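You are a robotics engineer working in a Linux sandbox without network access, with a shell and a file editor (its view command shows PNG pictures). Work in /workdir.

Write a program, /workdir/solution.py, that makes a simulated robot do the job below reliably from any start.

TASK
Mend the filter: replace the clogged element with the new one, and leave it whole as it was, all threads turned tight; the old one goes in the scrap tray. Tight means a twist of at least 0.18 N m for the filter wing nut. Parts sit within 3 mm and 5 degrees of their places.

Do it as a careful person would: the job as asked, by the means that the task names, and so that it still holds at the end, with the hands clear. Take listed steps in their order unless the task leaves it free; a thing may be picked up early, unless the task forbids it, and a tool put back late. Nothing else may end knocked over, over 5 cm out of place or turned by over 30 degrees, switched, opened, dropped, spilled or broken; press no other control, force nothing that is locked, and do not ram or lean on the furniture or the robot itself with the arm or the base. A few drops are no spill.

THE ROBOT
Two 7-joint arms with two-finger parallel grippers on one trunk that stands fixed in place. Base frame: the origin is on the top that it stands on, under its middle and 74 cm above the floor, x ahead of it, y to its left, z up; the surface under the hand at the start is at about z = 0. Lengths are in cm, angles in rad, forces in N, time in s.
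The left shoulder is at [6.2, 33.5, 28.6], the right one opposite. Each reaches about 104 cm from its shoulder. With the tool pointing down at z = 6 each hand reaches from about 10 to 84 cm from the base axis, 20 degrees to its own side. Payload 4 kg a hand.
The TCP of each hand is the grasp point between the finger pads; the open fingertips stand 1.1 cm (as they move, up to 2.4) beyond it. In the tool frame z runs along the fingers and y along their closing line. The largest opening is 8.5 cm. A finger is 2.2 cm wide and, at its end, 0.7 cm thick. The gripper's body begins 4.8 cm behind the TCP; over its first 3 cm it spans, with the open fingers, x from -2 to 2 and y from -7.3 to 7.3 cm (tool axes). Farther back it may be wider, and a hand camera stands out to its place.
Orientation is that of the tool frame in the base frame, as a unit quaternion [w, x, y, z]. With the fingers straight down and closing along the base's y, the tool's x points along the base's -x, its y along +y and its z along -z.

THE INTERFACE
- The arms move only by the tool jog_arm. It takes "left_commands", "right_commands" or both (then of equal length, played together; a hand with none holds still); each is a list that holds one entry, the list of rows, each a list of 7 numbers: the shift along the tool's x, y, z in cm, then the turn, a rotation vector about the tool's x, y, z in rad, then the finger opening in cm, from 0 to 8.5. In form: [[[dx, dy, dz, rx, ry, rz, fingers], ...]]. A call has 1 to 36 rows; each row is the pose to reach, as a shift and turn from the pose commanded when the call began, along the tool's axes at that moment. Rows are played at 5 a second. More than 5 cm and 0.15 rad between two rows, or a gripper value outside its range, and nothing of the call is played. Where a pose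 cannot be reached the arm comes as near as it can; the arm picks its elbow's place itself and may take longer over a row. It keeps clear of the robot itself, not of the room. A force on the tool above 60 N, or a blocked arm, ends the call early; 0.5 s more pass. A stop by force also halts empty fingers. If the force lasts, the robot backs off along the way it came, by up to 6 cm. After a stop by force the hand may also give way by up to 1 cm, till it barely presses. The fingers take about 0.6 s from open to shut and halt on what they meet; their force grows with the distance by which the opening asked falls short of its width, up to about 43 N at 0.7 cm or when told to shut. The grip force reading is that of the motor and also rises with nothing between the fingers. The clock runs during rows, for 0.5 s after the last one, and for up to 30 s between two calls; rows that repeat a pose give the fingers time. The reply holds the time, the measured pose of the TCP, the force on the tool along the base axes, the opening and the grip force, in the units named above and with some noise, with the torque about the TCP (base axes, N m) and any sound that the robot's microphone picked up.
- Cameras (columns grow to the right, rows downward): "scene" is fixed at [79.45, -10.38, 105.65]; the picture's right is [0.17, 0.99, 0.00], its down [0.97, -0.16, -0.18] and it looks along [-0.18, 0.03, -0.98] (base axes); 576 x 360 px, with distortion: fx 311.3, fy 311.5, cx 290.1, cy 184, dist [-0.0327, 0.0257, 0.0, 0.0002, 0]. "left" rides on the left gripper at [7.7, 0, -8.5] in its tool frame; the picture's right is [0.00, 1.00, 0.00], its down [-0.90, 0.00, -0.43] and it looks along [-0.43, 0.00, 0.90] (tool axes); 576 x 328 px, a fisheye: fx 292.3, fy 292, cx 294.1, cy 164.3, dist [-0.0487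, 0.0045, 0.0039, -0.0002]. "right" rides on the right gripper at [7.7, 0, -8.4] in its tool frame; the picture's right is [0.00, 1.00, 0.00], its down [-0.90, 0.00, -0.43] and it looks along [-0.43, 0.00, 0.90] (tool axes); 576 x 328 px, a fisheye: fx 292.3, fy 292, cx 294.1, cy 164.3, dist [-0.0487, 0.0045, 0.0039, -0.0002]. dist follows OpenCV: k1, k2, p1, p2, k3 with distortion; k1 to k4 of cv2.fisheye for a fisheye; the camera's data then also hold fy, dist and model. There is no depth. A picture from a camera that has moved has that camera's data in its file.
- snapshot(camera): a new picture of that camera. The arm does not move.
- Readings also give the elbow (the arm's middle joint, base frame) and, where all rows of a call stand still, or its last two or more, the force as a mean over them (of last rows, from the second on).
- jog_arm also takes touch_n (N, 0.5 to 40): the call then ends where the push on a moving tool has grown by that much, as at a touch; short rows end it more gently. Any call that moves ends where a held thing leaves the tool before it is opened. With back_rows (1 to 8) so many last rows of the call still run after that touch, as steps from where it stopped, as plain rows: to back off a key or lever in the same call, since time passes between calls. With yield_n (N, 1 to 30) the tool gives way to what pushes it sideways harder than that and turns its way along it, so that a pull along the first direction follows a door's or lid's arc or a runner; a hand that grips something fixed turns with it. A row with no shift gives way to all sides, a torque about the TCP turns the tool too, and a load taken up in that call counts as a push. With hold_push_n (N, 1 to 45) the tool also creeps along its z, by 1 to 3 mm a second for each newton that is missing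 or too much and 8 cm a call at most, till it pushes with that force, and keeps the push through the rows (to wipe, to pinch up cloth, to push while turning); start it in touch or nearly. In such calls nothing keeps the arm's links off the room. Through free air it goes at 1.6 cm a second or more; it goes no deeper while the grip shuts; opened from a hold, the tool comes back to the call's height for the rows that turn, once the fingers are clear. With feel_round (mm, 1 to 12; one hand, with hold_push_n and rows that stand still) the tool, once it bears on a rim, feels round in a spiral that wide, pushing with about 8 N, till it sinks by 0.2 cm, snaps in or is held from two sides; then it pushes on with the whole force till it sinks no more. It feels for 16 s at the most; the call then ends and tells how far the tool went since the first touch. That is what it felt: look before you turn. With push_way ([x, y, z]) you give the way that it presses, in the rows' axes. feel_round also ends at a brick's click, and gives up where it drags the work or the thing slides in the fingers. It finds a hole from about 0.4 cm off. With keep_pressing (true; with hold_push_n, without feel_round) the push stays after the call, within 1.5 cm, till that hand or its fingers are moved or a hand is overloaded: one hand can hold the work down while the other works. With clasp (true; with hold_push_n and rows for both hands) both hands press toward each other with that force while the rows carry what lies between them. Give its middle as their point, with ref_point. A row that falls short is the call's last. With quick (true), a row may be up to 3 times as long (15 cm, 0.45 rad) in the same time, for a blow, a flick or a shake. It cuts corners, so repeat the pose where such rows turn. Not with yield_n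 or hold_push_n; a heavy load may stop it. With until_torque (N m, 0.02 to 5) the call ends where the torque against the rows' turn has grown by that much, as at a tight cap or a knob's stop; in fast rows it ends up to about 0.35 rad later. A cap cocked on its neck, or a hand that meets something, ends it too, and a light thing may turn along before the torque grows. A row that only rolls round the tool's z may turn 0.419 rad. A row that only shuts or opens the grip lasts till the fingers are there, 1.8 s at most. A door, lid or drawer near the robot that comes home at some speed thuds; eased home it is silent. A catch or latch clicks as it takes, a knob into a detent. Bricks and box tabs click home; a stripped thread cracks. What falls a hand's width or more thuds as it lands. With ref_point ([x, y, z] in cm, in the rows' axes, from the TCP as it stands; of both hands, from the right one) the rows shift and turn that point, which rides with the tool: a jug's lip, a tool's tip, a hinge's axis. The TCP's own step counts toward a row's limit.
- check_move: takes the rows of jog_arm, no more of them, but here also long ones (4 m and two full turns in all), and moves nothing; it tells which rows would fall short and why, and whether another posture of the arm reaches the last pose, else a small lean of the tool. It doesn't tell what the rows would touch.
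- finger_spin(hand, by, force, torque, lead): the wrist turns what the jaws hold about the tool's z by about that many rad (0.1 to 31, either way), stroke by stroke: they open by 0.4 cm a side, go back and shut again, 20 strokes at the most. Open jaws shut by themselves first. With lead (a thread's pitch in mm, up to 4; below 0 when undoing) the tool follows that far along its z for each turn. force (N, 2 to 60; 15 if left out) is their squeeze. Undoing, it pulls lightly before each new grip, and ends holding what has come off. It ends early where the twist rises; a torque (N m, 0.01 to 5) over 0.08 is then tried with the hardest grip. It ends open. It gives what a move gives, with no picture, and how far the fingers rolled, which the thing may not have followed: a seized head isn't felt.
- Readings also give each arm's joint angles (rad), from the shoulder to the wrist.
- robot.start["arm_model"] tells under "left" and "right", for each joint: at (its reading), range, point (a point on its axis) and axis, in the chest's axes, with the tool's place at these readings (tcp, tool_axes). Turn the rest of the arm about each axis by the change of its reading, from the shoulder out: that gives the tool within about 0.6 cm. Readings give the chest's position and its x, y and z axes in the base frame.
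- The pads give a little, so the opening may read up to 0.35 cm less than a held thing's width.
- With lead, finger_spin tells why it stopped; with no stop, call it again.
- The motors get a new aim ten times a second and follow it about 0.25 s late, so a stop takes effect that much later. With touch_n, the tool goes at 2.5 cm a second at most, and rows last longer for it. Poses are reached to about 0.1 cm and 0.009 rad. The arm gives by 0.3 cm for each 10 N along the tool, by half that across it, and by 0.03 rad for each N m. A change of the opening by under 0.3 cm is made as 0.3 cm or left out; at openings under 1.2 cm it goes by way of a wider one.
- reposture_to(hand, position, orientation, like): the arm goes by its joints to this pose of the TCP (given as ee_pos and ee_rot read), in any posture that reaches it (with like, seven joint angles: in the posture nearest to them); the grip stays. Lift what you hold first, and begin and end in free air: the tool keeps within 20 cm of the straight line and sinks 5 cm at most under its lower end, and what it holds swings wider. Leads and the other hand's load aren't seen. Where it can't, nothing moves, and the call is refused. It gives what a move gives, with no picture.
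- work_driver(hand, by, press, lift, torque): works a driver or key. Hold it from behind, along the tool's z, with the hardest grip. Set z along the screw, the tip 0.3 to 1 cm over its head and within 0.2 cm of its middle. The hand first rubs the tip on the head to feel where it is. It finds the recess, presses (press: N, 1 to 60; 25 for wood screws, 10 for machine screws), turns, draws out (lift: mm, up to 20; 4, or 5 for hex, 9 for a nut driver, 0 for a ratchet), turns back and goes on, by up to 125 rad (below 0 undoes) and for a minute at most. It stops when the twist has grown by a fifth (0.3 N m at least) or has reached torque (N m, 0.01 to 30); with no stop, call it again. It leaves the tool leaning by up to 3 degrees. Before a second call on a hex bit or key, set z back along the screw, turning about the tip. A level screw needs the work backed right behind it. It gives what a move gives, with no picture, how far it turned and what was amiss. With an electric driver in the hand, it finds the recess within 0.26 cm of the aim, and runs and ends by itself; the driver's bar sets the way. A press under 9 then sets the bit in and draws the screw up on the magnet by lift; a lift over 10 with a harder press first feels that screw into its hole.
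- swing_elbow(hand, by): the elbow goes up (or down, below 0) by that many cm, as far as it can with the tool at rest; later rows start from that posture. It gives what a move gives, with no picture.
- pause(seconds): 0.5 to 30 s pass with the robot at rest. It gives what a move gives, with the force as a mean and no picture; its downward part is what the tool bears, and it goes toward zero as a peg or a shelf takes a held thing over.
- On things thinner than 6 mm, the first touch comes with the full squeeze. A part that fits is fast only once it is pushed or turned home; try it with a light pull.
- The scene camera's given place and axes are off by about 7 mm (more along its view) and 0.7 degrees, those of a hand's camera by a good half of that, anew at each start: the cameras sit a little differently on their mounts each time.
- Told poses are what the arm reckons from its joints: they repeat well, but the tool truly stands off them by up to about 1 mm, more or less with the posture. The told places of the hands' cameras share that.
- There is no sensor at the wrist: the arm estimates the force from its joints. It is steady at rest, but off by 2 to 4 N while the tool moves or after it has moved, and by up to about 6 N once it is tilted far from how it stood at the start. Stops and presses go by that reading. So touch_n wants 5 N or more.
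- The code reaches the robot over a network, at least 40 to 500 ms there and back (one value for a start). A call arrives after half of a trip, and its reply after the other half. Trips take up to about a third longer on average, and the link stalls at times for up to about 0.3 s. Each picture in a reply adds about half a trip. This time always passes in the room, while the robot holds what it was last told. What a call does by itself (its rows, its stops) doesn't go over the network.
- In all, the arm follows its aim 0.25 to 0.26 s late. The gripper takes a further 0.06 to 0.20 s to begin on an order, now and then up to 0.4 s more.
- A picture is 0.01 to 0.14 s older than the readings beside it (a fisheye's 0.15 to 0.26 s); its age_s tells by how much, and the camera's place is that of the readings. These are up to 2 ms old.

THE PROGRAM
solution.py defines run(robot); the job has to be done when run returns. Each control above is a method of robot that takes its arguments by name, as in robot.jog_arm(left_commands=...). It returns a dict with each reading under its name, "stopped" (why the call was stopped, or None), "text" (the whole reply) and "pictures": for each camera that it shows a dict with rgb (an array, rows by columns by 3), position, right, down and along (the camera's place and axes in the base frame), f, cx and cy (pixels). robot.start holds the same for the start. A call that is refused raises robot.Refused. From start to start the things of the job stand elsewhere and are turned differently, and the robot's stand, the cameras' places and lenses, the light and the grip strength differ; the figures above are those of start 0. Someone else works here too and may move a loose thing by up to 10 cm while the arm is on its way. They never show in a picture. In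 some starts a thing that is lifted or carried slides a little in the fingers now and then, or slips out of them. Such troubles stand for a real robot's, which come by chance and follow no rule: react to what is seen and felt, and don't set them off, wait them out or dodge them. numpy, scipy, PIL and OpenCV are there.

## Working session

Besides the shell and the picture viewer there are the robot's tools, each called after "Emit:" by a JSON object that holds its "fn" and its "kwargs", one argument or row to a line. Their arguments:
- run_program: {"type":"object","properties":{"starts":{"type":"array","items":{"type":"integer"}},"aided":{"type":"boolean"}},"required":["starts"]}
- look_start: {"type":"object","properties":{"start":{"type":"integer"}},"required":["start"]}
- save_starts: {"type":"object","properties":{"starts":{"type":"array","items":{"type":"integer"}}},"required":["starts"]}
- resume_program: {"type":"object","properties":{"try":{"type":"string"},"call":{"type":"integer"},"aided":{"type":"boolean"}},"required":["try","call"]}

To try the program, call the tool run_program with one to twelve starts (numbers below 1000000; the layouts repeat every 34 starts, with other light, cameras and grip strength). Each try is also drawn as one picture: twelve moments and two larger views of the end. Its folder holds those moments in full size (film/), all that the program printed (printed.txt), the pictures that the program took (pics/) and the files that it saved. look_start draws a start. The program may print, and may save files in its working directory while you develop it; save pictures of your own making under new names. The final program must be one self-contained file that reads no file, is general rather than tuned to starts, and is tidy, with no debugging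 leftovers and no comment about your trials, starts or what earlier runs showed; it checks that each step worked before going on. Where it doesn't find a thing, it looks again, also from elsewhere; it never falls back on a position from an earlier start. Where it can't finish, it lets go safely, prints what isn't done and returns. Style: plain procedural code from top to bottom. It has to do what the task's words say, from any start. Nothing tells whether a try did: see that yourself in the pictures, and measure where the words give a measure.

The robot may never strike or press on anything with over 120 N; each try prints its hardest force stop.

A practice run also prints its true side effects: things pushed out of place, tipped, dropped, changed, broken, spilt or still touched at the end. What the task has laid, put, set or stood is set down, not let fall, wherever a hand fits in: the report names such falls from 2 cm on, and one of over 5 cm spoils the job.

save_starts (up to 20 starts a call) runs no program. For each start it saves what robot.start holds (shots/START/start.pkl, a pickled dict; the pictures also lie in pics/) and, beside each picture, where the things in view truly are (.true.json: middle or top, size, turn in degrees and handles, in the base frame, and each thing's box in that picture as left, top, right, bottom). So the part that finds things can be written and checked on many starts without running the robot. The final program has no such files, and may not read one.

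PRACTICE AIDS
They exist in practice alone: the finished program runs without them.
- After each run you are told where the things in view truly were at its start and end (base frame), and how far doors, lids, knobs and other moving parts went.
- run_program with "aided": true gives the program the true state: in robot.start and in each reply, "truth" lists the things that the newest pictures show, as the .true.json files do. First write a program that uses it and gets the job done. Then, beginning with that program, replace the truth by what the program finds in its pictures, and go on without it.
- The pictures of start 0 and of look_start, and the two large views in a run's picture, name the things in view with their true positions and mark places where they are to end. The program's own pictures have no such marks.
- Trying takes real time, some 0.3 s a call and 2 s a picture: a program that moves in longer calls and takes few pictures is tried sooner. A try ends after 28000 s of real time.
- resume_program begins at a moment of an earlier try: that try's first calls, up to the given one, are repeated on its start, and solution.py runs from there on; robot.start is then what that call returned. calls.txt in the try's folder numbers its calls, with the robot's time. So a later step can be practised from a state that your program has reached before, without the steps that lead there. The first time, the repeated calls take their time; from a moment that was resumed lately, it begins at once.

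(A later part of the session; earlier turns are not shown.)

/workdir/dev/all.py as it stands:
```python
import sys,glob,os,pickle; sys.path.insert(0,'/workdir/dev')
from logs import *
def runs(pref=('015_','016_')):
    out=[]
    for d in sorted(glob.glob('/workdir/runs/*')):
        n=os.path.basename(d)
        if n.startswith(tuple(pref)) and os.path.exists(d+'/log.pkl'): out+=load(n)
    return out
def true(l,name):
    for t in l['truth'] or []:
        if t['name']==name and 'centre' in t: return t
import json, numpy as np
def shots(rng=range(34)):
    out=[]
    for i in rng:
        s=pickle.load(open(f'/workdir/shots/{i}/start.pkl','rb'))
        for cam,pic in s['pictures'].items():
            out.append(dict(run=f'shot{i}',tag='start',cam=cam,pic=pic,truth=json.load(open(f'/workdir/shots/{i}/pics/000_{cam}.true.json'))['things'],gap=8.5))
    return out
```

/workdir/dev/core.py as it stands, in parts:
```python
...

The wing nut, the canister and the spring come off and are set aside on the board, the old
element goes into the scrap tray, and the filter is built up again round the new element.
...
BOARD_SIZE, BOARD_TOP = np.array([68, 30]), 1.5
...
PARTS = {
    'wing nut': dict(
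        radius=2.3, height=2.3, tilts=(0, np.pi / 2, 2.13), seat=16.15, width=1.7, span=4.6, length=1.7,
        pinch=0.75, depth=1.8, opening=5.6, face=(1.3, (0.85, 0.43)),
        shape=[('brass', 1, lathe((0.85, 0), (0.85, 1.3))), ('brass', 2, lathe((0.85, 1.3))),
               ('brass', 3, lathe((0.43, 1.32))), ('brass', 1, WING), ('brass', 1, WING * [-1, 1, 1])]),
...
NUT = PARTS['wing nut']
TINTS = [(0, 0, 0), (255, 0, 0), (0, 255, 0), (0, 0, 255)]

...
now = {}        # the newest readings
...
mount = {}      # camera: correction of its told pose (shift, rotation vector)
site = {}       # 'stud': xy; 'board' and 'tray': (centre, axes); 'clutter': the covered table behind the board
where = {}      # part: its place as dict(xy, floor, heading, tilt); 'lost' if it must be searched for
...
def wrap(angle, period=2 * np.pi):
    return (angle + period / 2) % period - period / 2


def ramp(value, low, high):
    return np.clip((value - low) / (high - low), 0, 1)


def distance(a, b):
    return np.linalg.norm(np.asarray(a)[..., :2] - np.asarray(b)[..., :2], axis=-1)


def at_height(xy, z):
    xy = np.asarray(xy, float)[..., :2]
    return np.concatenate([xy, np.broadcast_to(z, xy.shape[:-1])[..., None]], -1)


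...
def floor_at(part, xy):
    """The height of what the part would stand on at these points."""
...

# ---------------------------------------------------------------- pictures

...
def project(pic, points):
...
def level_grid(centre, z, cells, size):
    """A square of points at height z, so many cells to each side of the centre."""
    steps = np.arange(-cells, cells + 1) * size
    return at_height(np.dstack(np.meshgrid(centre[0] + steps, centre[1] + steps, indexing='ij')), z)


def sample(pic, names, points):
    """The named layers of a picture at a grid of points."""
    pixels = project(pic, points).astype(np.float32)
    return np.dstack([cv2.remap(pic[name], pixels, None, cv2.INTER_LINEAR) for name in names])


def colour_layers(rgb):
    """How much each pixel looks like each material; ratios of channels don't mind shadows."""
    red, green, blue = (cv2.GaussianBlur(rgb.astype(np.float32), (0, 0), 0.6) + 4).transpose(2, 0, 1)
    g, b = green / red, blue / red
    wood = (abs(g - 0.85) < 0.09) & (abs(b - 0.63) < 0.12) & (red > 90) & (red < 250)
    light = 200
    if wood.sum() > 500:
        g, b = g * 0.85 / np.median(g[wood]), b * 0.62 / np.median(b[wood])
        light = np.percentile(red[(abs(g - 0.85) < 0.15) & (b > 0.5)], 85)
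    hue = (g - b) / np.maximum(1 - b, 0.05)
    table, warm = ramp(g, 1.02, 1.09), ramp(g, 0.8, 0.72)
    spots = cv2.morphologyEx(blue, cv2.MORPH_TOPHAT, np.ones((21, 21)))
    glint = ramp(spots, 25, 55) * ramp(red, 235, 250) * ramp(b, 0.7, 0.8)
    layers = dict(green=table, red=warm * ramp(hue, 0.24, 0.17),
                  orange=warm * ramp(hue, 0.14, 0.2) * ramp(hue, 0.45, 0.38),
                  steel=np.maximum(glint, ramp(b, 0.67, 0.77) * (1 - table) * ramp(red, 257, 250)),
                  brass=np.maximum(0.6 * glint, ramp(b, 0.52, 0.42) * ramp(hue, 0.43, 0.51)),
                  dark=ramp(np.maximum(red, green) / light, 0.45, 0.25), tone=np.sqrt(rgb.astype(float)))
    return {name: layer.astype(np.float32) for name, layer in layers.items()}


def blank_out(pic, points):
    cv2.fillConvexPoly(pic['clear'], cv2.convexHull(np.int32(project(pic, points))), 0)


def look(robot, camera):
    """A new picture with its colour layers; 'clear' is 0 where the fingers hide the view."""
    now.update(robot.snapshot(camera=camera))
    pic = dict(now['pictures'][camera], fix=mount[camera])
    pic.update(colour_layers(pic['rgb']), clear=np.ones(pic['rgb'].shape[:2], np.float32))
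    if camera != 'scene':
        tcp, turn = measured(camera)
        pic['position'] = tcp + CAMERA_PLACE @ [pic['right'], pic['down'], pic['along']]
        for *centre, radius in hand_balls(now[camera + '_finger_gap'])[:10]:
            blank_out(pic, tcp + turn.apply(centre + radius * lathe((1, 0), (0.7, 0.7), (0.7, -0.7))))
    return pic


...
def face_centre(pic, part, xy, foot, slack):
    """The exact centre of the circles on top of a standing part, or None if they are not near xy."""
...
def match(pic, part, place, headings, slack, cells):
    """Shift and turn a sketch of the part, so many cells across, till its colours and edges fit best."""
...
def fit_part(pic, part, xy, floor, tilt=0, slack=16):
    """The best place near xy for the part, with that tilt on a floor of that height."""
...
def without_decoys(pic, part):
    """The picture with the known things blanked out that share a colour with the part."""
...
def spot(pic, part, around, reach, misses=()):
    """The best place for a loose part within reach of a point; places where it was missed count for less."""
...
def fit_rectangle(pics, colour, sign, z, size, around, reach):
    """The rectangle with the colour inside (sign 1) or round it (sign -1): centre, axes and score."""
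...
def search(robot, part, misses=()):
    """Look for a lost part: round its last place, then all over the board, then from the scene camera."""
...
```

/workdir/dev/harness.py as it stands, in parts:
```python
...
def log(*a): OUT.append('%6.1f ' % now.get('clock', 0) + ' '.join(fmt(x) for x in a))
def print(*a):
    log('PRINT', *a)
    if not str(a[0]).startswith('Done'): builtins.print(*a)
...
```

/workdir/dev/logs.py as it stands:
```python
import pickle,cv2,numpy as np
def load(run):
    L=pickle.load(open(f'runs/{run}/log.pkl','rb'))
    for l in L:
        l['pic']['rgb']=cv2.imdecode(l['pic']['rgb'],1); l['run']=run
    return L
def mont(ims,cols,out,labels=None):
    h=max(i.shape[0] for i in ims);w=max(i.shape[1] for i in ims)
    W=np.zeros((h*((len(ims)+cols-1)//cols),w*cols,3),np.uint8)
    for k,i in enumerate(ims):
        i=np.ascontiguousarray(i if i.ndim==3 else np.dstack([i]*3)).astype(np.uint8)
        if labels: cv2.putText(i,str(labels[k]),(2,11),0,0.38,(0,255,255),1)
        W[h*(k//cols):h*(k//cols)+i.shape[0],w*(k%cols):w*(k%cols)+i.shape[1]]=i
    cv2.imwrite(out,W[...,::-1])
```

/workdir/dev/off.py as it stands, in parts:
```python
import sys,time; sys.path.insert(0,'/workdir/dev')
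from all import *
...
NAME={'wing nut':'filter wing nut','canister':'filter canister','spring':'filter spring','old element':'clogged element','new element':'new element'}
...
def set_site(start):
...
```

View /tmp/m.png

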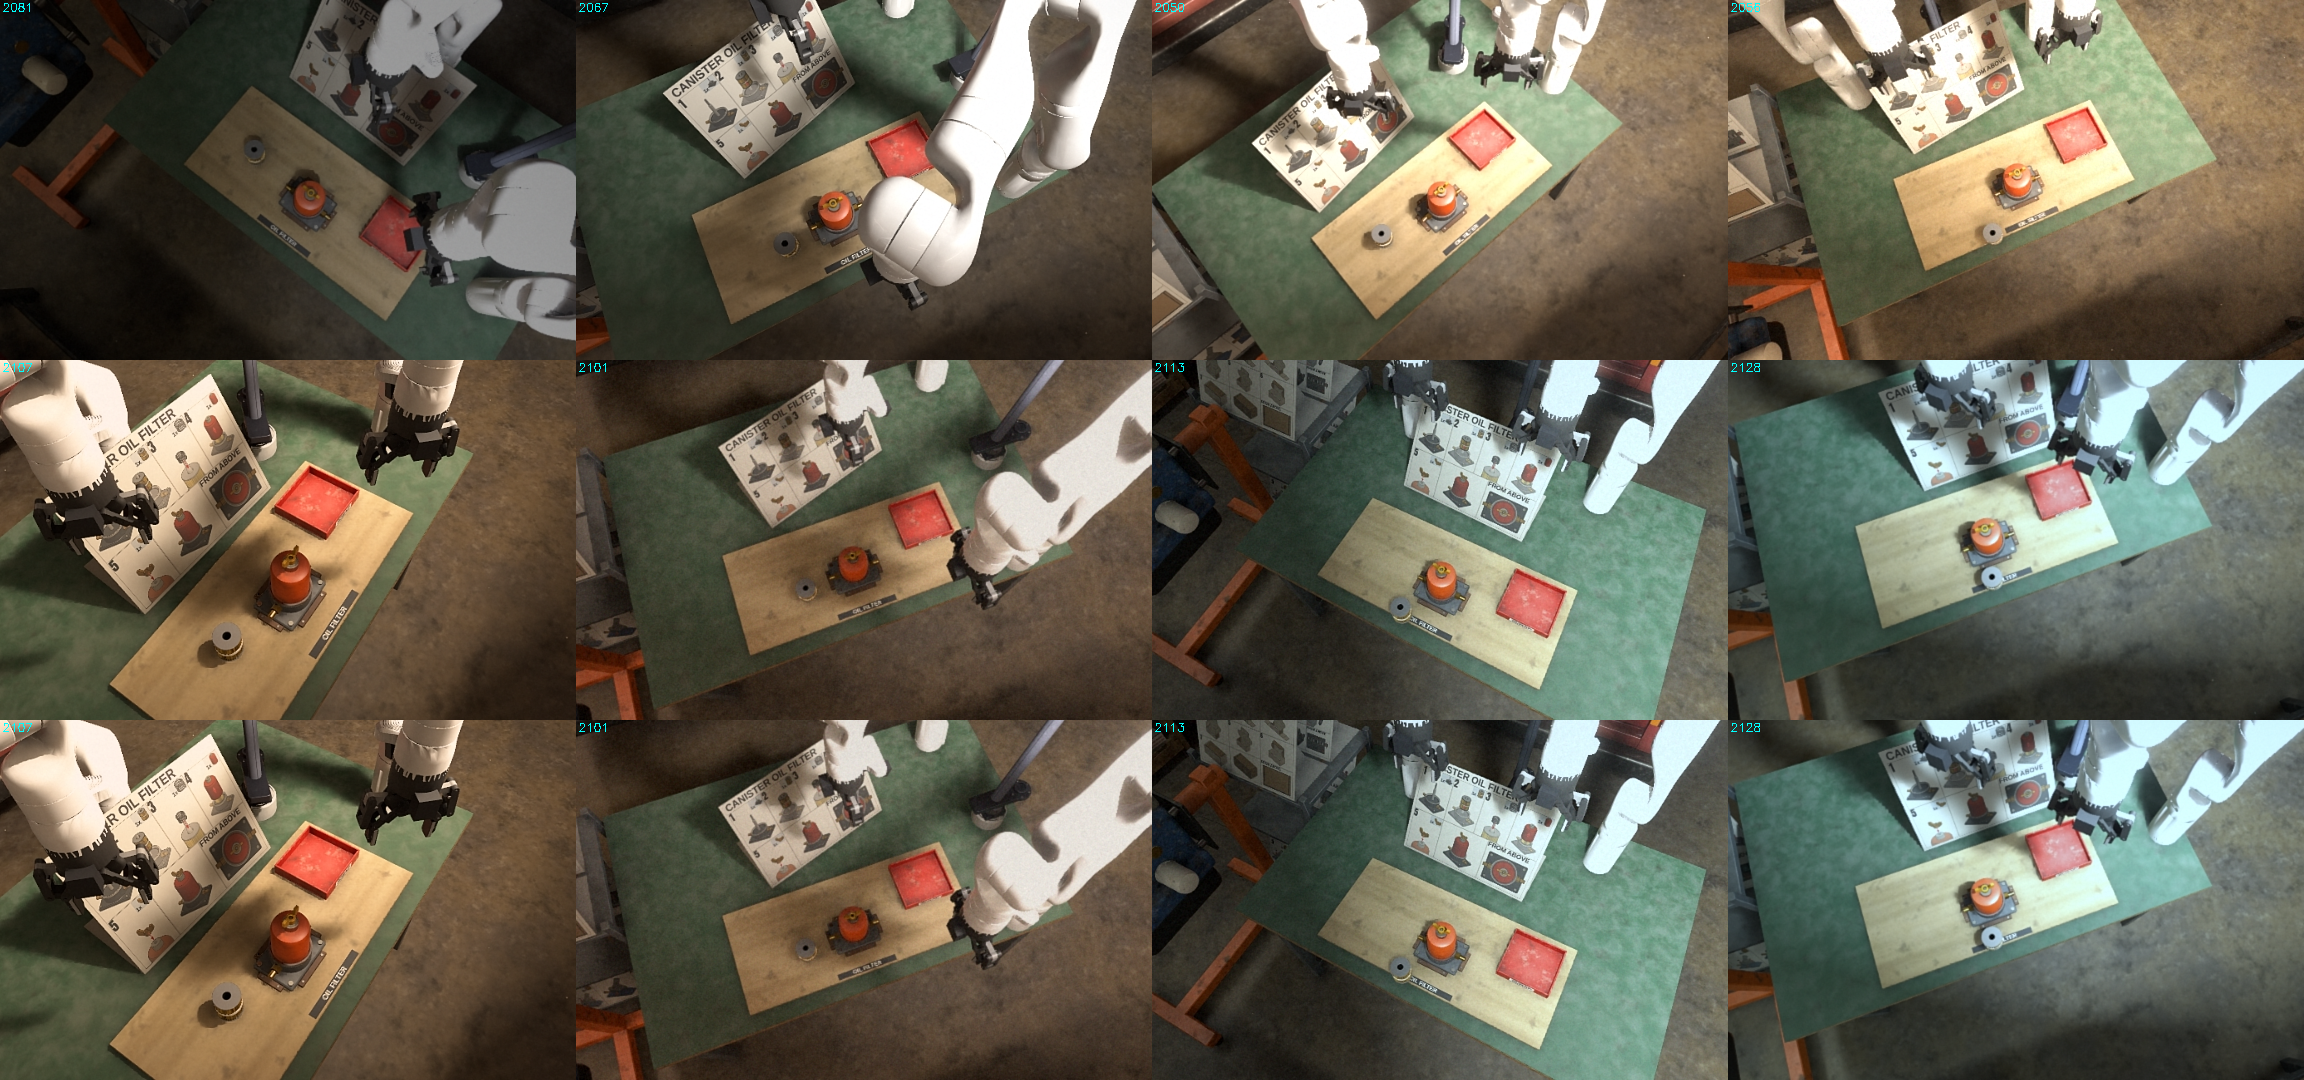

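```bash
cd /workdir && cat > dev/mkcases.py <<'EOF'
"""collect vision cases from logs"""
import sys,glob,os,re; sys.path.insert(0,'dev')
from off import *
cases=[]
def conv(w):
    w=dict(w)
    if 'lying' in w: w['tilt']=np.pi/2*bool(w.pop('lying'))
    return w
for d in sorted(glob.glob('runs/0*')):
    run=d[5:]
    if int(run[:3])<19 or not os.path.exists(d+'/log.pkl'): continue
    L=pickle.load(open(d+'/log.pkl','rb')); lines=open(d+'/out.txt').read().split('\n'); seen=set()
    if not L: continue
    if 'clutter' not in L[-1]['site']:
        set_site(int(run.split('start')[1])); clutter=site['clutter']
    else: clutter=L[-1]['site']['clutter']
    for i,line in enumerate(lines):
        m=re.match(r'\s*[\d.]+\s+pic (\d+) (\w+) (\S+)',line)
        if not m: continue
        l=L[int(m[1])]; l['run']=run; l['k']=int(m[1]); tag=m[3]
        l['where']={k:conv(v) for k,v in l['where'].items()}; l['site'].setdefault('clutter',clutter)
        if 'find_tray' in tag:
            if ('tray',l['cam'],tuple(np.round(np.array(l['tcp'])/5))) not in seen: cases.append(dict(l,kind='tray'))
            seen.add(('tray',l['cam'],tuple(np.round(np.array(l['tcp'])/5)))); continue
        if tag.endswith('grip_nut'):
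            t=true(l,'filter wing nut')
            cases.append(dict(l,kind='heading',true=np.radians(t['yaw']) if t else None)); continue
        if not ('close_look' in tag or 'search' in tag): continue
        nxt=next((x for x in lines[i+1:i+40] if ' spot (' in x or ' pic ' in x[:14]),'')
        s=re.search(r'spot \(pic ([a-z ]+) \(([-\d.]+) ([-\d.]+)\) ([\d.]+)\) -> \{(.*?)\}',nxt)
        if not s: continue
        part=s[1]; around=np.array([float(s[2]),float(s[3])]); reach=float(s[4]); t=true(l,NAME[part])
        if l['truth'] is not None:
            xy=np.array(t['centre'][:2]) if t and t['centre'][2]>0 else None; tilt=np.radians(t['tilt']) if t else 0
            if t and part!='wing nut' and part!='canister' and t['tilt']>135: tilt=0
        else:
            r=re.search(r'xy=\(([-\d.]+) ([-\d.]+)\).*tilt=([\d.]+) score=([\d.]+)',s[5])
            if not r or (float(r[4])<0.36 and run!='023_start1023'): xy=None; tilt=0
            else: xy=np.array([float(r[1]),float(r[2])]); tilt=float(r[3])
        present=xy is not None and distance(xy,around)<reach-1
        if xy is not None and not present and distance(xy,around)<reach+PARTS[part]['radius']+2: continue
        if present and distance(xy,l['site']['stud'])<5: continue
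        key=(part,'search' in tag,tuple(np.round(xy if present else around/4)),present)
        if key in seen: continue
        seen.add(key)
        cases.append(dict(l,kind='close' if reach<8 else 'search',part=part,around=around,reach=reach,true=xy if present else None,tilt=tilt))
for c in cases: c.pop('truth')
pickle.dump(cases,open('/tmp/cases.pkl','wb'))
import collections; print(collections.Counter((c['kind'],c.get('part'),c.get('true') is not None) for c in cases))
EOF
python3 dev/mkcases.py
cat > dev/bench.py <<'EOF'
"""bench.py KINDS CAST [MODULE] : vision benchmark"""
import sys,importlib,pickle,time,collections,zlib; sys.path.insert(0,'/workdir/dev')
import numpy as np, cv2
from multiprocessing import Pool
cv2.setNumThreads(1)
C=importlib.import_module(sys.argv[3] if len(sys.argv)>3 else 'core'); CAST=int(sys.argv[2])
np.set_printoptions(precision=2,suppress=True,linewidth=200)
class Fake:
    def __init__(s,l): s.l=l
    def snapshot(s,camera):
        l=s.l; pic={k:v for k,v in l['pic'].items() if k!='fix'}; rgb=cv2.imdecode(pic['rgb'],1)
        if CAST:
            rng=np.random.default_rng(zlib.crc32(pic['rgb'].tobytes())+CAST); u=rng.choice([-0.55,1]); gain=np.array([1-0.14*u,1+0.02*u+rng.normal()*0.015,1+0.12*u])*rng.uniform(0.6,1.2)
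            rgb=np.uint8(np.clip(np.where(rgb>=254,np.maximum(rgb*gain*1.1,255),rgb*gain),0,255)) if gain.min()>0.93 else np.uint8(np.clip(rgb*gain*(1+0.1*(rgb>=254)),0,255))
        pic['rgb']=rgb; r={'pictures':{camera:pic}}
        if camera!='scene': r.update({camera+'_ee_pos':l['tcp'],camera+'_ee_rot':l['rot'],camera+'_finger_gap':l['gap']})
        return r
def pic_of(c):
    C.site.clear(); C.site.update(c['site']); C.where.clear(); C.where.update(c['where']); C.mount[c['cam']]=np.array(c['pic']['fix'])
    return C.look(Fake(c),c['cam'])
def one(c):
    p=pic_of(c)
    if c['kind']=='tray':
        xy,ax,s=C.fit_rectangle([p],'red',1,3,C.TRAY_SIZE,c['site']['tray'][0],13); T=c['site']['stud']+np.array([23.5,8])@c['site']['board'][1]
        return s,C.distance(xy,T),True
    if c['kind']=='heading':
        f=C.fit_part(p,'wing nut',c['site']['stud'],C.CANISTER_TOP,slack=8)
        return f['score'],(abs(C.wrap(f['heading']-c['true'],np.pi))*5 if c['true'] is not None else 0),True
    s=C.spot(p,c['part'],c['around'],c['reach'])
    if c['true'] is None: return s['score'],0,True
    if not s['score']: return 0,9,False
    return s['score'],C.distance(s['xy'],c['true']),abs(s['tilt']-c['tilt'])<0.4
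if __name__=='__main__':
    cases=[c for c in pickle.load(open('/tmp/cases.pkl','rb')) if c['kind'] in sys.argv[1].split(',')]; t0=time.time()
    with Pool(2) as P: R=P.map(one,cases,4)
    res=collections.defaultdict(list); bad=[]
    for c,r in zip(cases,R):
        absent=c['kind'] in ('close','search') and c['true'] is None
        thr={'tray':0.4,'close':0.28,'search':0.3,'heading':0}[c['kind']]; tol={'tray':1.5,'close':0.7,'search':1.5,'heading':0.7}[c['kind']]
        ok=r[0]<thr if absent else (r[0]>thr and r[1]<tol and (r[2] or c['kind']=='search'))
        res[c['kind'],c.get('part',''),'absent' if absent else 'lying' if c.get('tilt',0)>0.5 else 'up'].append((*r,ok))
        if not ok and not absent: bad.append('%s/%d %s s%.2f e%.1f%s'%(c['run'].replace('start',''),c['k'],c.get('part','')[:6],r[0],r[1],'' if r[2] else ' T'))
    for k in sorted(res):
        a=np.array(res[k],float); print(k,'%d/%d'%(a[:,3].sum(),len(a)),'score',np.percentile(a[:,0],[0,10,50,90,100]),'err %.2f'%np.median(a[:,1]))
    print('BAD',len(bad),'; '.join(bad[:40])); print('%.0f s'%(time.time()-t0))
EOF
cp dev/core.py dev/core_v5.py; timeout 570 python3 dev/bench.py close,tray,heading 0 core_v5
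```

```text
Counter({('close', 'new element', True): 95, ('search', 'new element', False): 68, ('close', 'wing nut', True): 58, ('heading', None, True): 48, ('close', 'canister', True): 46, ('search', 'spring', False): 46, ('tray', None, False): 43, ('close', 'spring', True): 39, ('search', 'wing nut', True): 31, ('close', 'spring', False): 24, ('heading', None, False): 23, ('search', 'canister', True): 17, ('search', 'new element', True): 17, ('search', 'canister', False): 15, ('search', 'spring', True): 13, ('close', 'old element', True): 12, ('close', 'wing nut', False): 10, ('search', 'wing nut', False): 8, ('search', 'old element', True): 6, ('search', 'old element', False): 2, ('close', 'old element', False): 2, ('close', 'canister', False): 2, ('close', 'new element', False): 1})
('close', 'canister', 'absent') 1/2 score [0.   0.03 0.15 0.26 0.29] err 0.00
('close', 'canister', 'lying') 8/9 score [0.56 0.56 0.61 0.74 0.79] err 0.26
('close', 'canister', 'up') 37/37 score [0.43 0.47 0.68 0.82 0.87] err 0.04
('close', 'new element', 'absent') 1/1 score [0.24 0.24 0.24 0.24 0.24] err 0.00
('close', 'new element', 'lying') 7/7 score [0.5  0.51 0.55 0.58 0.63] err 0.07
('close', 'new element', 'up') 87/88 score [0.25 0.65 0.82 0.92 1.01] err 0.05
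('close', 'old element', 'absent') 1/2 score [0.25 0.25 0.28 0.3  0.3 ] err 0.00
('close', 'old element', 'lying') 4/5 score [0.42 0.44 0.49 0.57 0.63] err 0.34
('close', 'old element', 'up') 7/7 score [0.36 0.39 0.57 0.82 0.9 ] err 0.05
('close', 'spring', 'absent') 18/24 score [0.   0.1  0.22 0.33 0.38] err 0.00
('close', 'spring', 'lying') 2/2 score [0.39 0.39 0.41 0.42 0.42] err 0.13
('close', 'spring', 'up') 37/37 score [0.32 0.39 0.48 0.51 0.55] err 0.06
('close', 'wing nut', 'absent') 10/10 score [0.   0.   0.   0.17 0.21] err 0.00
('close', 'wing nut', 'lying') 21/24 score [0.37 0.46 0.66 0.72 0.76] err 0.16
('close', 'wing nut', 'up') 34/34 score [0.48 0.63 0.81 0.92 0.98] err 0.04
('heading', '', 'up') 71/71 score [0.37 0.46 0.6  0.72 0.75] err 0.00
('tray', '', 'up') 39/43 score [0.23 0.43 0.75 0.92 0.95] err 0.31
BAD 10 020_10/59 old el s0.49 e1.2 T; 020_12/44 wing n s0.67 e0.2 T; 020_16/26 wing n s0.65 e0.3 T; 022_2/21 wing n s0.76 e0.7 T; 022_2/53 canist s0.56 e0.8; 023_1023/26 new el s0.25 e0.0; 023_1024/18  s0.23 e0.9; 023_1024/19  s0.26 e1.3; 023_1029/23  s0.29 e0.1; 023_1029/24  s0.29 e1.1
95 s
```

```bash
cd /workdir && python3 - <<'EOF'
s=open('dev/core.py').read()
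a=s.index('def colour_layers(rgb):'); b=s.index('def blank_out(')
new='''def balanced(pic, red, green, blue):
    """Green and blue as shares of red, corrected so that the board's wood reads WOOD in light and in shade."""
    g, b = green / red, blue / red
    usable = np.uint8((red > 60) & (red < 250))
    if 'board' in site:
        centre, axes = site['board']
        corners = centre + np.array([[-1, -1], [1, -1], [1, 1], [-1, 1], [-1, -1]]) * (BOARD_SIZE / 2 - 1) @ axes
        rim = np.concatenate([np.linspace(*edge, 20) for edge in zip(corners, corners[1:])])
        usable &= cv2.fillPoly(np.zeros_like(usable), [np.int32(project(pic, at_height(rim, BOARD_TOP)))], 1)
    wood = (usable > 0) & (g - b > 0.1) & (abs(g - 0.9) < 0.19) & (b > 0.45)
    if wood.sum() < 500:
        return g, b, 200
    g, b = g * WOOD[0] / np.median(g[wood]), b * WOOD[1] / np.median(b[wood])
    light = np.percentile(red[(abs(g - WOOD[0]) < 0.15) & (b > 0.5)], 85)
    wood = usable * ((g - b > 0.15) & (abs(g - WOOD[0]) < 0.09) & (b > 0.48))
    g, b = (share * usual * (cv2.GaussianBlur(np.float32(wood), (0, 0), 12) + 0.05)
            / (cv2.GaussianBlur(np.float32(wood * share), (0, 0), 12) + 0.05 * usual) for share, usual in zip((g, b), WOOD))
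    return g, b, light


def colour_layers(pic):
    """How much each pixel looks like each material."""
    red, green, blue = (cv2.GaussianBlur(pic['rgb'].astype(np.float32), (0, 0), 0.6) + 4).transpose(2, 0, 1)
    g, b, light = balanced(pic, red, green, blue)
    hue = (g - b) / np.maximum(1 - b, 0.05)
    table = ramp(g, 1.02, 1.09)
    spots = cv2.morphologyEx(blue, cv2.MORPH_TOPHAT, np.ones((21, 21)))
    glint = ramp(spots, 25, 55) * ramp(red, 235, 250) * ramp(b, 0.7, 0.8)
    layers = dict(green=table, red=ramp(g - 0.45 * b, 0.51, 0.45) * np.maximum(ramp(hue, 0.24, 0.17), ramp(b, 0.35, 0.45)),
                  orange=ramp(g, 0.8, 0.72) * ramp(hue, 0.14, 0.2) * ramp(hue, 0.45, 0.38),
                  steel=np.maximum(glint, ramp(b, 0.69, 0.79) * (1 - table) * ramp(red, 257, 250)),
                  brass=np.maximum(0.6 * glint, ramp(b, 0.54, 0.44) * ramp(hue, 0.43, 0.51)),
                  dark=ramp(np.maximum(red, green) / light, 0.45, 0.25), tone=np.sqrt(pic['rgb'].astype(float)))
    return {name: layer.astype(np.float32) for name, layer in layers.items()}


'''
s=s[:a]+new+s[b:]
old="""    pic = dict(now['pictures'][camera], fix=mount[camera])
    pic.update(colour_layers(pic['rgb']), clear=np.ones(pic['rgb'].shape[:2], np.float32))
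    if camera != 'scene':"""
new="""    pic = dict(now['pictures'][camera], fix=mount[camera])
    pic['clear'] = np.ones(pic['rgb'].shape[:2], np.float32)
    if camera != 'scene':"""
assert old in s; s=s.replace(old,new)
old="""(0.7, -0.7))))
    return pic
"""
new="""(0.7, -0.7))))
    return dict(pic, **colour_layers(pic))
"""
assert old in s; s=s.replace(old,new)
s=s.replace("""TINTS = [(0, 0, 0)""","""WOOD = 0.85, 0.62       # the board's green and blue as shares of its red
TINTS = [(0, 0, 0)""")
open('dev/core.py','w').write(s)
EOF
timeout 570 python3 dev/bench.py close,tray,heading 0; timeout 570 python3 dev/bench.py close,tray,heading 1 core_v5 | grep -v absent;  timeout 570 python3 dev/bench.py close,tray,heading 1 | grep -v absent
```

```text
('close', 'canister', 'absent') 2/2 score [0.   0.02 0.09 0.17 0.19] err 0.00
('close', 'canister', 'lying') 8/9 score [0.55 0.57 0.6  0.74 0.79] err 0.26
('close', 'canister', 'up') 36/37 score [0.42 0.46 0.68 0.82 0.87] err 0.04
('close', 'new element', 'absent') 1/1 score [0.28 0.28 0.28 0.28 0.28] err 0.00
('close', 'new element', 'lying') 7/7 score [0.51 0.51 0.55 0.58 0.61] err 0.06
('close', 'new element', 'up') 88/88 score [0.51 0.66 0.79 0.9  1.01] err 0.05
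('close', 'old element', 'absent') 1/2 score [0.25 0.25 0.28 0.3  0.3 ] err 0.00
('close', 'old element', 'lying') 4/5 score [0.42 0.44 0.49 0.57 0.63] err 0.34
('close', 'old element', 'up') 7/7 score [0.36 0.39 0.57 0.82 0.9 ] err 0.05
('close', 'spring', 'absent') 18/24 score [0.   0.12 0.22 0.3  0.39] err 0.00
('close', 'spring', 'lying') 2/2 score [0.3  0.31 0.33 0.35 0.36] err 0.15
('close', 'spring', 'up') 37/37 score [0.3  0.34 0.41 0.48 0.51] err 0.07
('close', 'wing nut', 'absent') 10/10 score [0.   0.   0.07 0.18 0.21] err 0.00
('close', 'wing nut', 'lying') 21/24 score [0.39 0.46 0.66 0.72 0.77] err 0.16
('close', 'wing nut', 'up') 34/34 score [0.5  0.63 0.82 0.92 0.98] err 0.04
('heading', '', 'up') 71/71 score [0.37 0.46 0.61 0.72 0.75] err 0.00
('tray', '', 'up') 43/43 score [0.51 0.75 0.89 0.96 0.99] err 0.31
BAD 6 020_10/59 old el s0.49 e1.2 T; 020_12/44 wing n s0.68 e0.2 T; 020_16/26 wing n s0.65 e0.3 T; 022_2/21 wing n s0.77 e0.7 T; 022_2/53 canist s0.55 e0.7; 022_24/28 canist s0.42 e10.4 T
94 s
('close', 'canister', 'lying') 8/9 score [0.44 0.52 0.58 0.74 0.79] err 0.20
('close', 'canister', 'up') 36/37 score [0.26 0.39 0.6  0.73 0.82] err 0.04
('close', 'new element', 'lying') 7/7 score [0.32 0.32 0.43 0.52 0.54] err 0.13
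('close', 'new element', 'up') 62/88 score [0.08 0.12 0.59 0.9  0.98] err 0.06
('close', 'old element', 'lying') 4/5 score [0.39 0.42 0.46 0.49 0.49] err 0.26
('close', 'old element', 'up') 6/7 score [0.36 0.39 0.51 0.81 0.89] err 0.05
('close', 'spring', 'lying') 0/2 score [0. 0. 0. 0. 0.] err 9.00
('close', 'spring', 'up') 17/37 score [0.01 0.05 0.25 0.49 0.52] err 0.21
('close', 'wing nut', 'lying') 22/24 score [0.37 0.41 0.65 0.7  0.73] err 0.16
('close', 'wing nut', 'up') 32/34 score [0.14 0.49 0.74 0.86 0.97] err 0.04
('heading', '', 'up') 71/71 score [0.34 0.43 0.62 0.74 0.8 ] err 0.00
('tray', '', 'up') 33/43 score [0.25 0.3  0.59 0.87 0.94] err 0.31
BAD 66 019_1/29 spring s0.16 e0.8; 019_10/15 new el s0.11 e7.5 T; 019_19/33 new el s0.16 e0.1; 019_19/36 spring s0.13 e4.0 T; 019_2/27  s0.25 e0.1; 019_27/29 spring s0.25 e0.1; 019_27/36 wing n s0.14 e0.1; 019_3/15 new el s0.18 e6.3 T; 019_3/26 spring s0.15 e2.4 T; 019_5/27 new el s0.23 e0.1; 019_5/32 new el s0.15 e0.2; 019_5/36 spring s0.06 e2.8 T; 019_7/34 new el s0.15 e6.5; 020_10/23  s0.33 e0.3; 020_10/59 old el s0.49 e1.1 T; 020_12/44 wing n s0.68 e0.2 T; 020_13/15 new el s0.14 e5.5 T; 020_14/29  s0.30 e0.4; 020_14/35 spring s0.03 e4.7 T; 020_16/26 wing n s0.66 e0.3 T; 020_17/19 new el s0.11 e8.8 T; 020_17/58 old el s0.36 e2.0 T; 020_18/15 new el s0.12 e0.3 T; 020_21/15 new el s0.16 e8.8; 020_23/15 new el s0.15 e7.1; 020_23/43 spring s0.23 e2.1 T; 020_23/51 spring s0.08 e4.8 T; 020_9/15 new el s0.08 e1.1 T; 020_9/25 spring s0.05 e4.5 T; 020_9/27  s0.26 e0.1; 020_9/30 new el s0.15 e3.5 T; 022_1/8 new el s0.20 e5.9 T; 022_1/33 spring s0.28 e0.9; 022_14/35 spring s0.01 e4.8 T; 022_14/41 spring s0.00 e9.0 T; 022_2/53 canist s0.44 e0.7; 022_2/67 spring s0.24 e0.0; 022_24/17 new el s0.10 e0.4 T; 022_24/28 canist s0.26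 e10.4 T; 022_24/33  s0.36 e0.3
86 s
('close', 'canister', 'lying') 9/9 score [0.5  0.56 0.62 0.74 0.79] err 0.26
('close', 'canister', 'up') 37/37 score [0.34 0.45 0.66 0.8  0.88] err 0.04
('close', 'new element', 'lying') 7/7 score [0.49 0.5  0.54 0.56 0.58] err 0.07
('close', 'new element', 'up') 88/88 score [0.44 0.65 0.79 0.92 1.  ] err 0.04
('close', 'old element', 'lying') 4/5 score [0.42 0.44 0.49 0.57 0.62] err 0.26
('close', 'old element', 'up') 7/7 score [0.36 0.39 0.56 0.81 0.89] err 0.05
('close', 'spring', 'lying') 2/2 score [0.31 0.31 0.33 0.35 0.36] err 0.15
('close', 'spring', 'up') 37/37 score [0.29 0.33 0.41 0.48 0.52] err 0.07
('close', 'wing nut', 'lying') 21/24 score [0.38 0.41 0.65 0.7  0.73] err 0.16
('close', 'wing nut', 'up') 34/34 score [0.49 0.62 0.79 0.92 0.97] err 0.04
('heading', '', 'up') 71/71 score [0.34 0.46 0.63 0.73 0.76] err 0.00
('tray', '', 'up') 43/43 score [0.57 0.74 0.89 0.96 0.99] err 0.31
BAD 4 020_10/59 old el s0.49 e1.1 T; 020_12/44 wing n s0.67 e0.2 T; 020_16/26 wing n s0.65 e0.3 T; 022_2/21 wing n s0.57 e0.7 T
100 s
```

```bash
cd /workdir && sed 's/ramp(b, 0.69, 0.79)/ramp(b, 0.66, 0.75)/' dev/core.py > dev/core_a.py && sed 's/ramp(b, 0.69, 0.79)/ramp(b, 0.645, 0.72)/' dev/core.py > dev/core_b.py && for m in core_a core_b; do timeout 280 python3 dev/bench.py close 0 $m | grep "spring\|new el\|BAD\|canister"; done; cat > /tmp/m.py <<'EOF'
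import sys; sys.argv=['','close','0']; sys.path.insert(0,'dev')
from bench import *
from logs import mont
cases=pickle.load(open('/tmp/cases.pkl','rb')); ims=[];labs=[]
want=[('022_start24',28),('022_start2',21),('020_start12',44)]
for c in cases:
    if (c['run'],c['k']) in want:
        p=pic_of(c); s=C.spot(p,c['part'],c['around'],c['reach']); print(c['run'],c['true'],c['tilt'],s)
        ims+=[p['rgb'],np.dstack([p['brass'],p['steel'],p['dark']])*255,np.dstack([p['red'],p['orange'],p['green']])*255]; labs+=[c['run'],'','']
mont(ims,3,'/tmp/m.png',labs)
EOF
python3 /tmp/m.py
```

```text
('close', 'canister', 'absent') 2/2 score [0.   0.02 0.09 0.17 0.19] err 0.00
('close', 'canister', 'lying') 8/9 score [0.56 0.57 0.6  0.74 0.79] err 0.26
('close', 'canister', 'up') 36/37 score [0.42 0.47 0.68 0.82 0.87] err 0.04
('close', 'new element', 'absent') 1/1 score [0.23 0.23 0.23 0.23 0.23] err 0.00
('close', 'new element', 'lying') 7/7 score [0.51 0.51 0.55 0.59 0.63] err 0.07
('close', 'new element', 'up') 88/88 score [0.56 0.67 0.81 0.93 1.01] err 0.05
('close', 'spring', 'absent') 19/24 score [0.   0.11 0.23 0.35 0.39] err 0.00
('close', 'spring', 'lying') 2/2 score [0.38 0.39 0.4  0.42 0.42] err 0.13
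('close', 'spring', 'up') 37/37 score [0.35 0.4  0.48 0.52 0.55] err 0.06
BAD 6 020_10/59 old el s0.49 e1.2 T; 020_12/44 wing n s0.68 e0.2 T; 020_16/26 wing n s0.65 e0.3 T; 022_2/21 wing n s0.77 e0.7 T; 022_2/53 canist s0.56 e0.8; 022_24/28 canist s0.42 e10.4 T
('close', 'canister', 'absent') 2/2 score [0.   0.02 0.09 0.17 0.19] err 0.00
('close', 'canister', 'lying') 8/9 score [0.56 0.57 0.61 0.74 0.79] err 0.25
('close', 'canister', 'up') 36/37 score [0.42 0.47 0.68 0.82 0.87] err 0.04
('close', 'new element', 'absent') 1/1 score [0.21 0.21 0.21 0.21 0.21] err 0.00
('close', 'new element', 'lying') 7/7 score [0.51 0.52 0.56 0.6  0.64] err 0.07
('close', 'new element', 'up') 88/88 score [0.6  0.68 0.84 0.94 1.02] err 0.05
('close', 'spring', 'absent') 19/24 score [0.   0.1  0.23 0.35 0.43] err 0.00
('close', 'spring', 'lying') 2/2 score [0.43 0.44 0.45 0.45 0.46] err 0.12
('close', 'spring', 'up') 37/37 score [0.37 0.44 0.52 0.55 0.57] err 0.07
BAD 6 020_10/59 old el s0.49 e1.2 T; 020_12/44 wing n s0.68 e0.2 T; 020_16/26 wing n s0.65 e0.3 T; 022_2/21 wing n s0.77 e0.7 T; 022_2/53 canist s0.56 e0.7; 022_24/28 canist s0.42 e10.4 T
020_start12 [52.1  8.5] 1.5707963267948966 {'xy': array([52.12,  8.29]), 'floor': 1.5, 'heading': np.float64(1.8307963267948966), 'tilt': 2.13, 'score': np.float32(0.67763966), 'edges': np.float32(0.48055953)}
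022_start2 [58.7 14.2] 2.129301687433082 {'xy': array([59.41, 14.32]), 'floor': 1.5, 'heading': np.float64(1.6507963267948966), 'tilt': 0, 'score': np.float32(0.77267754), 'edges': np.float32(0.373488)}
022_start24 [37.1 -2.1] 0.0 {'xy': array([31.12,  6.4 ]), 'floor': 1.9, 'heading': np.float64(0.7853981633974483), 'tilt': 1.5707963267948966, 'score': np.float32(0.42118138), 'edges': np.float32(0.36099494)}
```

View /tmp/m.png

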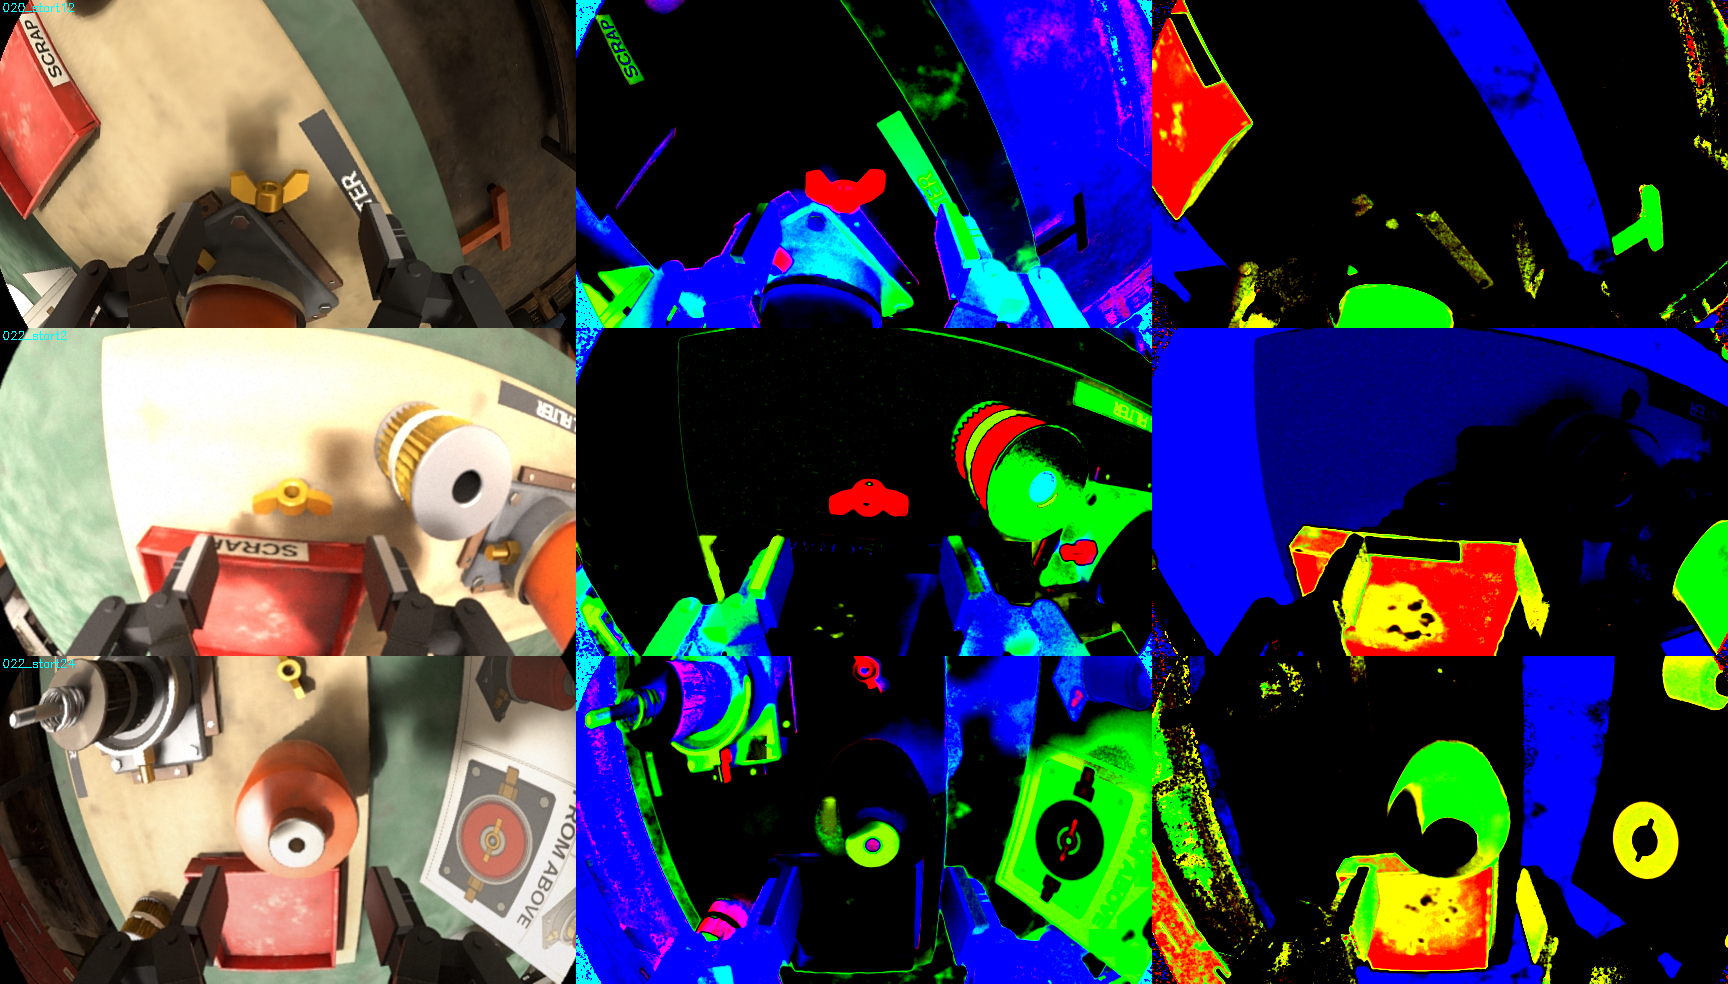

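```bash
cd /workdir && sed -i 's/ramp(b, 0.69, 0.79)/ramp(b, 0.655, 0.735)/' dev/core.py && cat > /tmp/m.py <<'EOF'
import sys; sys.argv=['','close','0']; sys.path.insert(0,'dev')
from bench import *
cases=pickle.load(open('/tmp/cases.pkl','rb'))
T=[];K=[]
for c in cases:
    if c['kind']=='close' and c['part']=='wing nut' and c['true'] is not None:
        p=C.without_decoys(pic_of(c),'wing nut'); F=[C.fit_part(p,'wing nut',c['true'],float(C.floor_at('wing nut',c['true'])),t) for t in C.NUT['tilts']]
        face=C.face_centre(p,'wing nut',F[0]['xy'],F[0]['floor'],0.6) is not None
        if c['tilt']>0.3 or F[0]['score']-max(F[1]['score'],F[2]['score'])<0.06: print(c['run'][2:],c['k'],'%.1f'%c['tilt'],np.array([f['score'] for f in F]),np.array([f['edges'] for f in F]),face)
    if c['kind']=='tray' or (c['kind']=='close' and c['part']=='canister' and c['true'] is not None and c['tilt']<0.1):
        p=pic_of(c); r,g,b=(cv2.GaussianBlur(p['rgb'].astype(np.float32),(0,0),0.6)+4).transpose(2,0,1); g,b,_=C.balanced(p,r,g,b); p['x']=np.float32(np.dstack([g,b,r]))
        if c['kind']=='tray':
            xy=c['site']['stud']+np.array([23.5,8])@c['site']['board'][1]; G=C.level_grid(xy,1.9,10,0.5); X=C.sample(p,['x','clear'],G).reshape(-1,4); T.append(X[X[:,3]>.9])
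        else:
            G=C.level_grid(c['true'],9.5,16,0.2); X=C.sample(p,['x','clear'],G)[(abs(C.distance(G,c['true'])-2.7)<0.5)]; K.append(X[X[:,3]>.9])
for n,X in (('tray',np.vstack(T)),('can',np.vstack(K))):
    print(n)
    for lo in np.arange(0.1,0.9,0.1):
        m=(X[:,1]>=lo)&(X[:,1]<lo+0.1)
        if m.sum()>30: print('  b %.2f n%d'%(X[m,1].mean(),m.sum()),'g-b',np.percentile(X[m,0]-X[m,1],[3,15,50,85,97]))
EOF
timeout 570 python3 /tmp/m.py
```

```text
0_start12 29 1.6 [0.31 0.7  0.69] [0.13 0.45 0.47] True
0_start12 31 1.6 [0.32 0.69 0.67] [0.17 0.45 0.46] False
0_start12 33 1.6 [0.33 0.68 0.67] [0.21 0.42 0.47] True
0_start12 35 1.6 [0.33 0.66 0.63] [0.18 0.39 0.38] False
0_start12 37 1.6 [0.32 0.63 0.59] [0.16 0.35 0.33] False
0_start12 41 1.7 [0.3  0.6  0.64] [0.16 0.31 0.38] False
0_start12 44 1.6 [0.3  0.67 0.67] [0.19 0.42 0.47] True
0_start12 48 1.6 [0.32 0.66 0.65] [0.14 0.41 0.44] False
0_start16 22 1.6 [0.28 0.68 0.66] [0.1  0.43 0.45] False
0_start16 24 1.6 [0.29 0.66 0.64] [0.14 0.4  0.41] False
0_start16 26 1.6 [0.29 0.63 0.64] [0.13 0.4  0.45] False
0_start16 28 1.6 [0.29 0.62 0.61] [0.16 0.37 0.43] False
0_start16 30 1.6 [0.27 0.55 0.54] [0.12 0.29 0.34] True
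1_start16 0 1.6 [0.31 0.7  0.68] [0.21 0.49 0.51] False
2_start13 21 2.1 [0.27 0.49 0.51] [0.2  0.42 0.46] False
2_start14 21 1.6 [0.49 0.71 0.55] [0.28 0.48 0.32] False
2_start2 21 2.1 [0.62 0.55 0.73] [0.36 0.31 0.55] True
2_start2 47 1.6 [0.34 0.44 0.39] [0.15 0.27 0.2 ] False
2_start2 74 1.6 [0.32 0.65 0.64] [0.18 0.4  0.42] False
2_start26 21 1.6 [0.25 0.38 0.3 ] [0.17 0.24 0.21] True
2_start26 23 1.6 [0.23 0.41 0.33] [0.11 0.27 0.29] True
2_start3 67 1.6 [0.3  0.64 0.61] [0.17 0.43 0.4 ] True
2_start5 21 2.1 [0.3  0.61 0.72] [0.2  0.38 0.54] False
2_start5 23 1.6 [0.33 0.52 0.48] [0.18 0.33 0.28] True
tray
  b 0.24 n43 g-b [0.03 0.05 0.06 0.07 0.07]
  b 0.38 n130 g-b [0.06 0.07 0.07 0.08 0.08]
  b 0.46 n2648 g-b [0.07 0.07 0.08 0.08 0.09]
  b 0.55 n6434 g-b [0.07 0.07 0.08 0.09 0.09]
  b 0.65 n5637 g-b [0.07 0.07 0.08 0.09 0.1 ]
  b 0.74 n2933 g-b [0.07 0.07 0.09 0.09 0.11]
  b 0.83 n780 g-b [0.07 0.07 0.09 0.1  0.11]
can
  b 0.26 n4181 g-b [0.16 0.17 0.19 0.2  0.21]
  b 0.34 n3548 g-b [0.14 0.15 0.18 0.21 0.23]
  b 0.45 n2004 g-b [0.12 0.13 0.17 0.21 0.25]
  b 0.55 n1696 g-b [0.1  0.11 0.16 0.21 0.23]
  b 0.65 n1268 g-b [0.08 0.11 0.15 0.2  0.22]
  b 0.75 n1120 g-b [0.09 0.11 0.15 0.18 0.2 ]
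  b 0.85 n1104 g-b [0.07 0.09 0.11 0.14 0.18]
```

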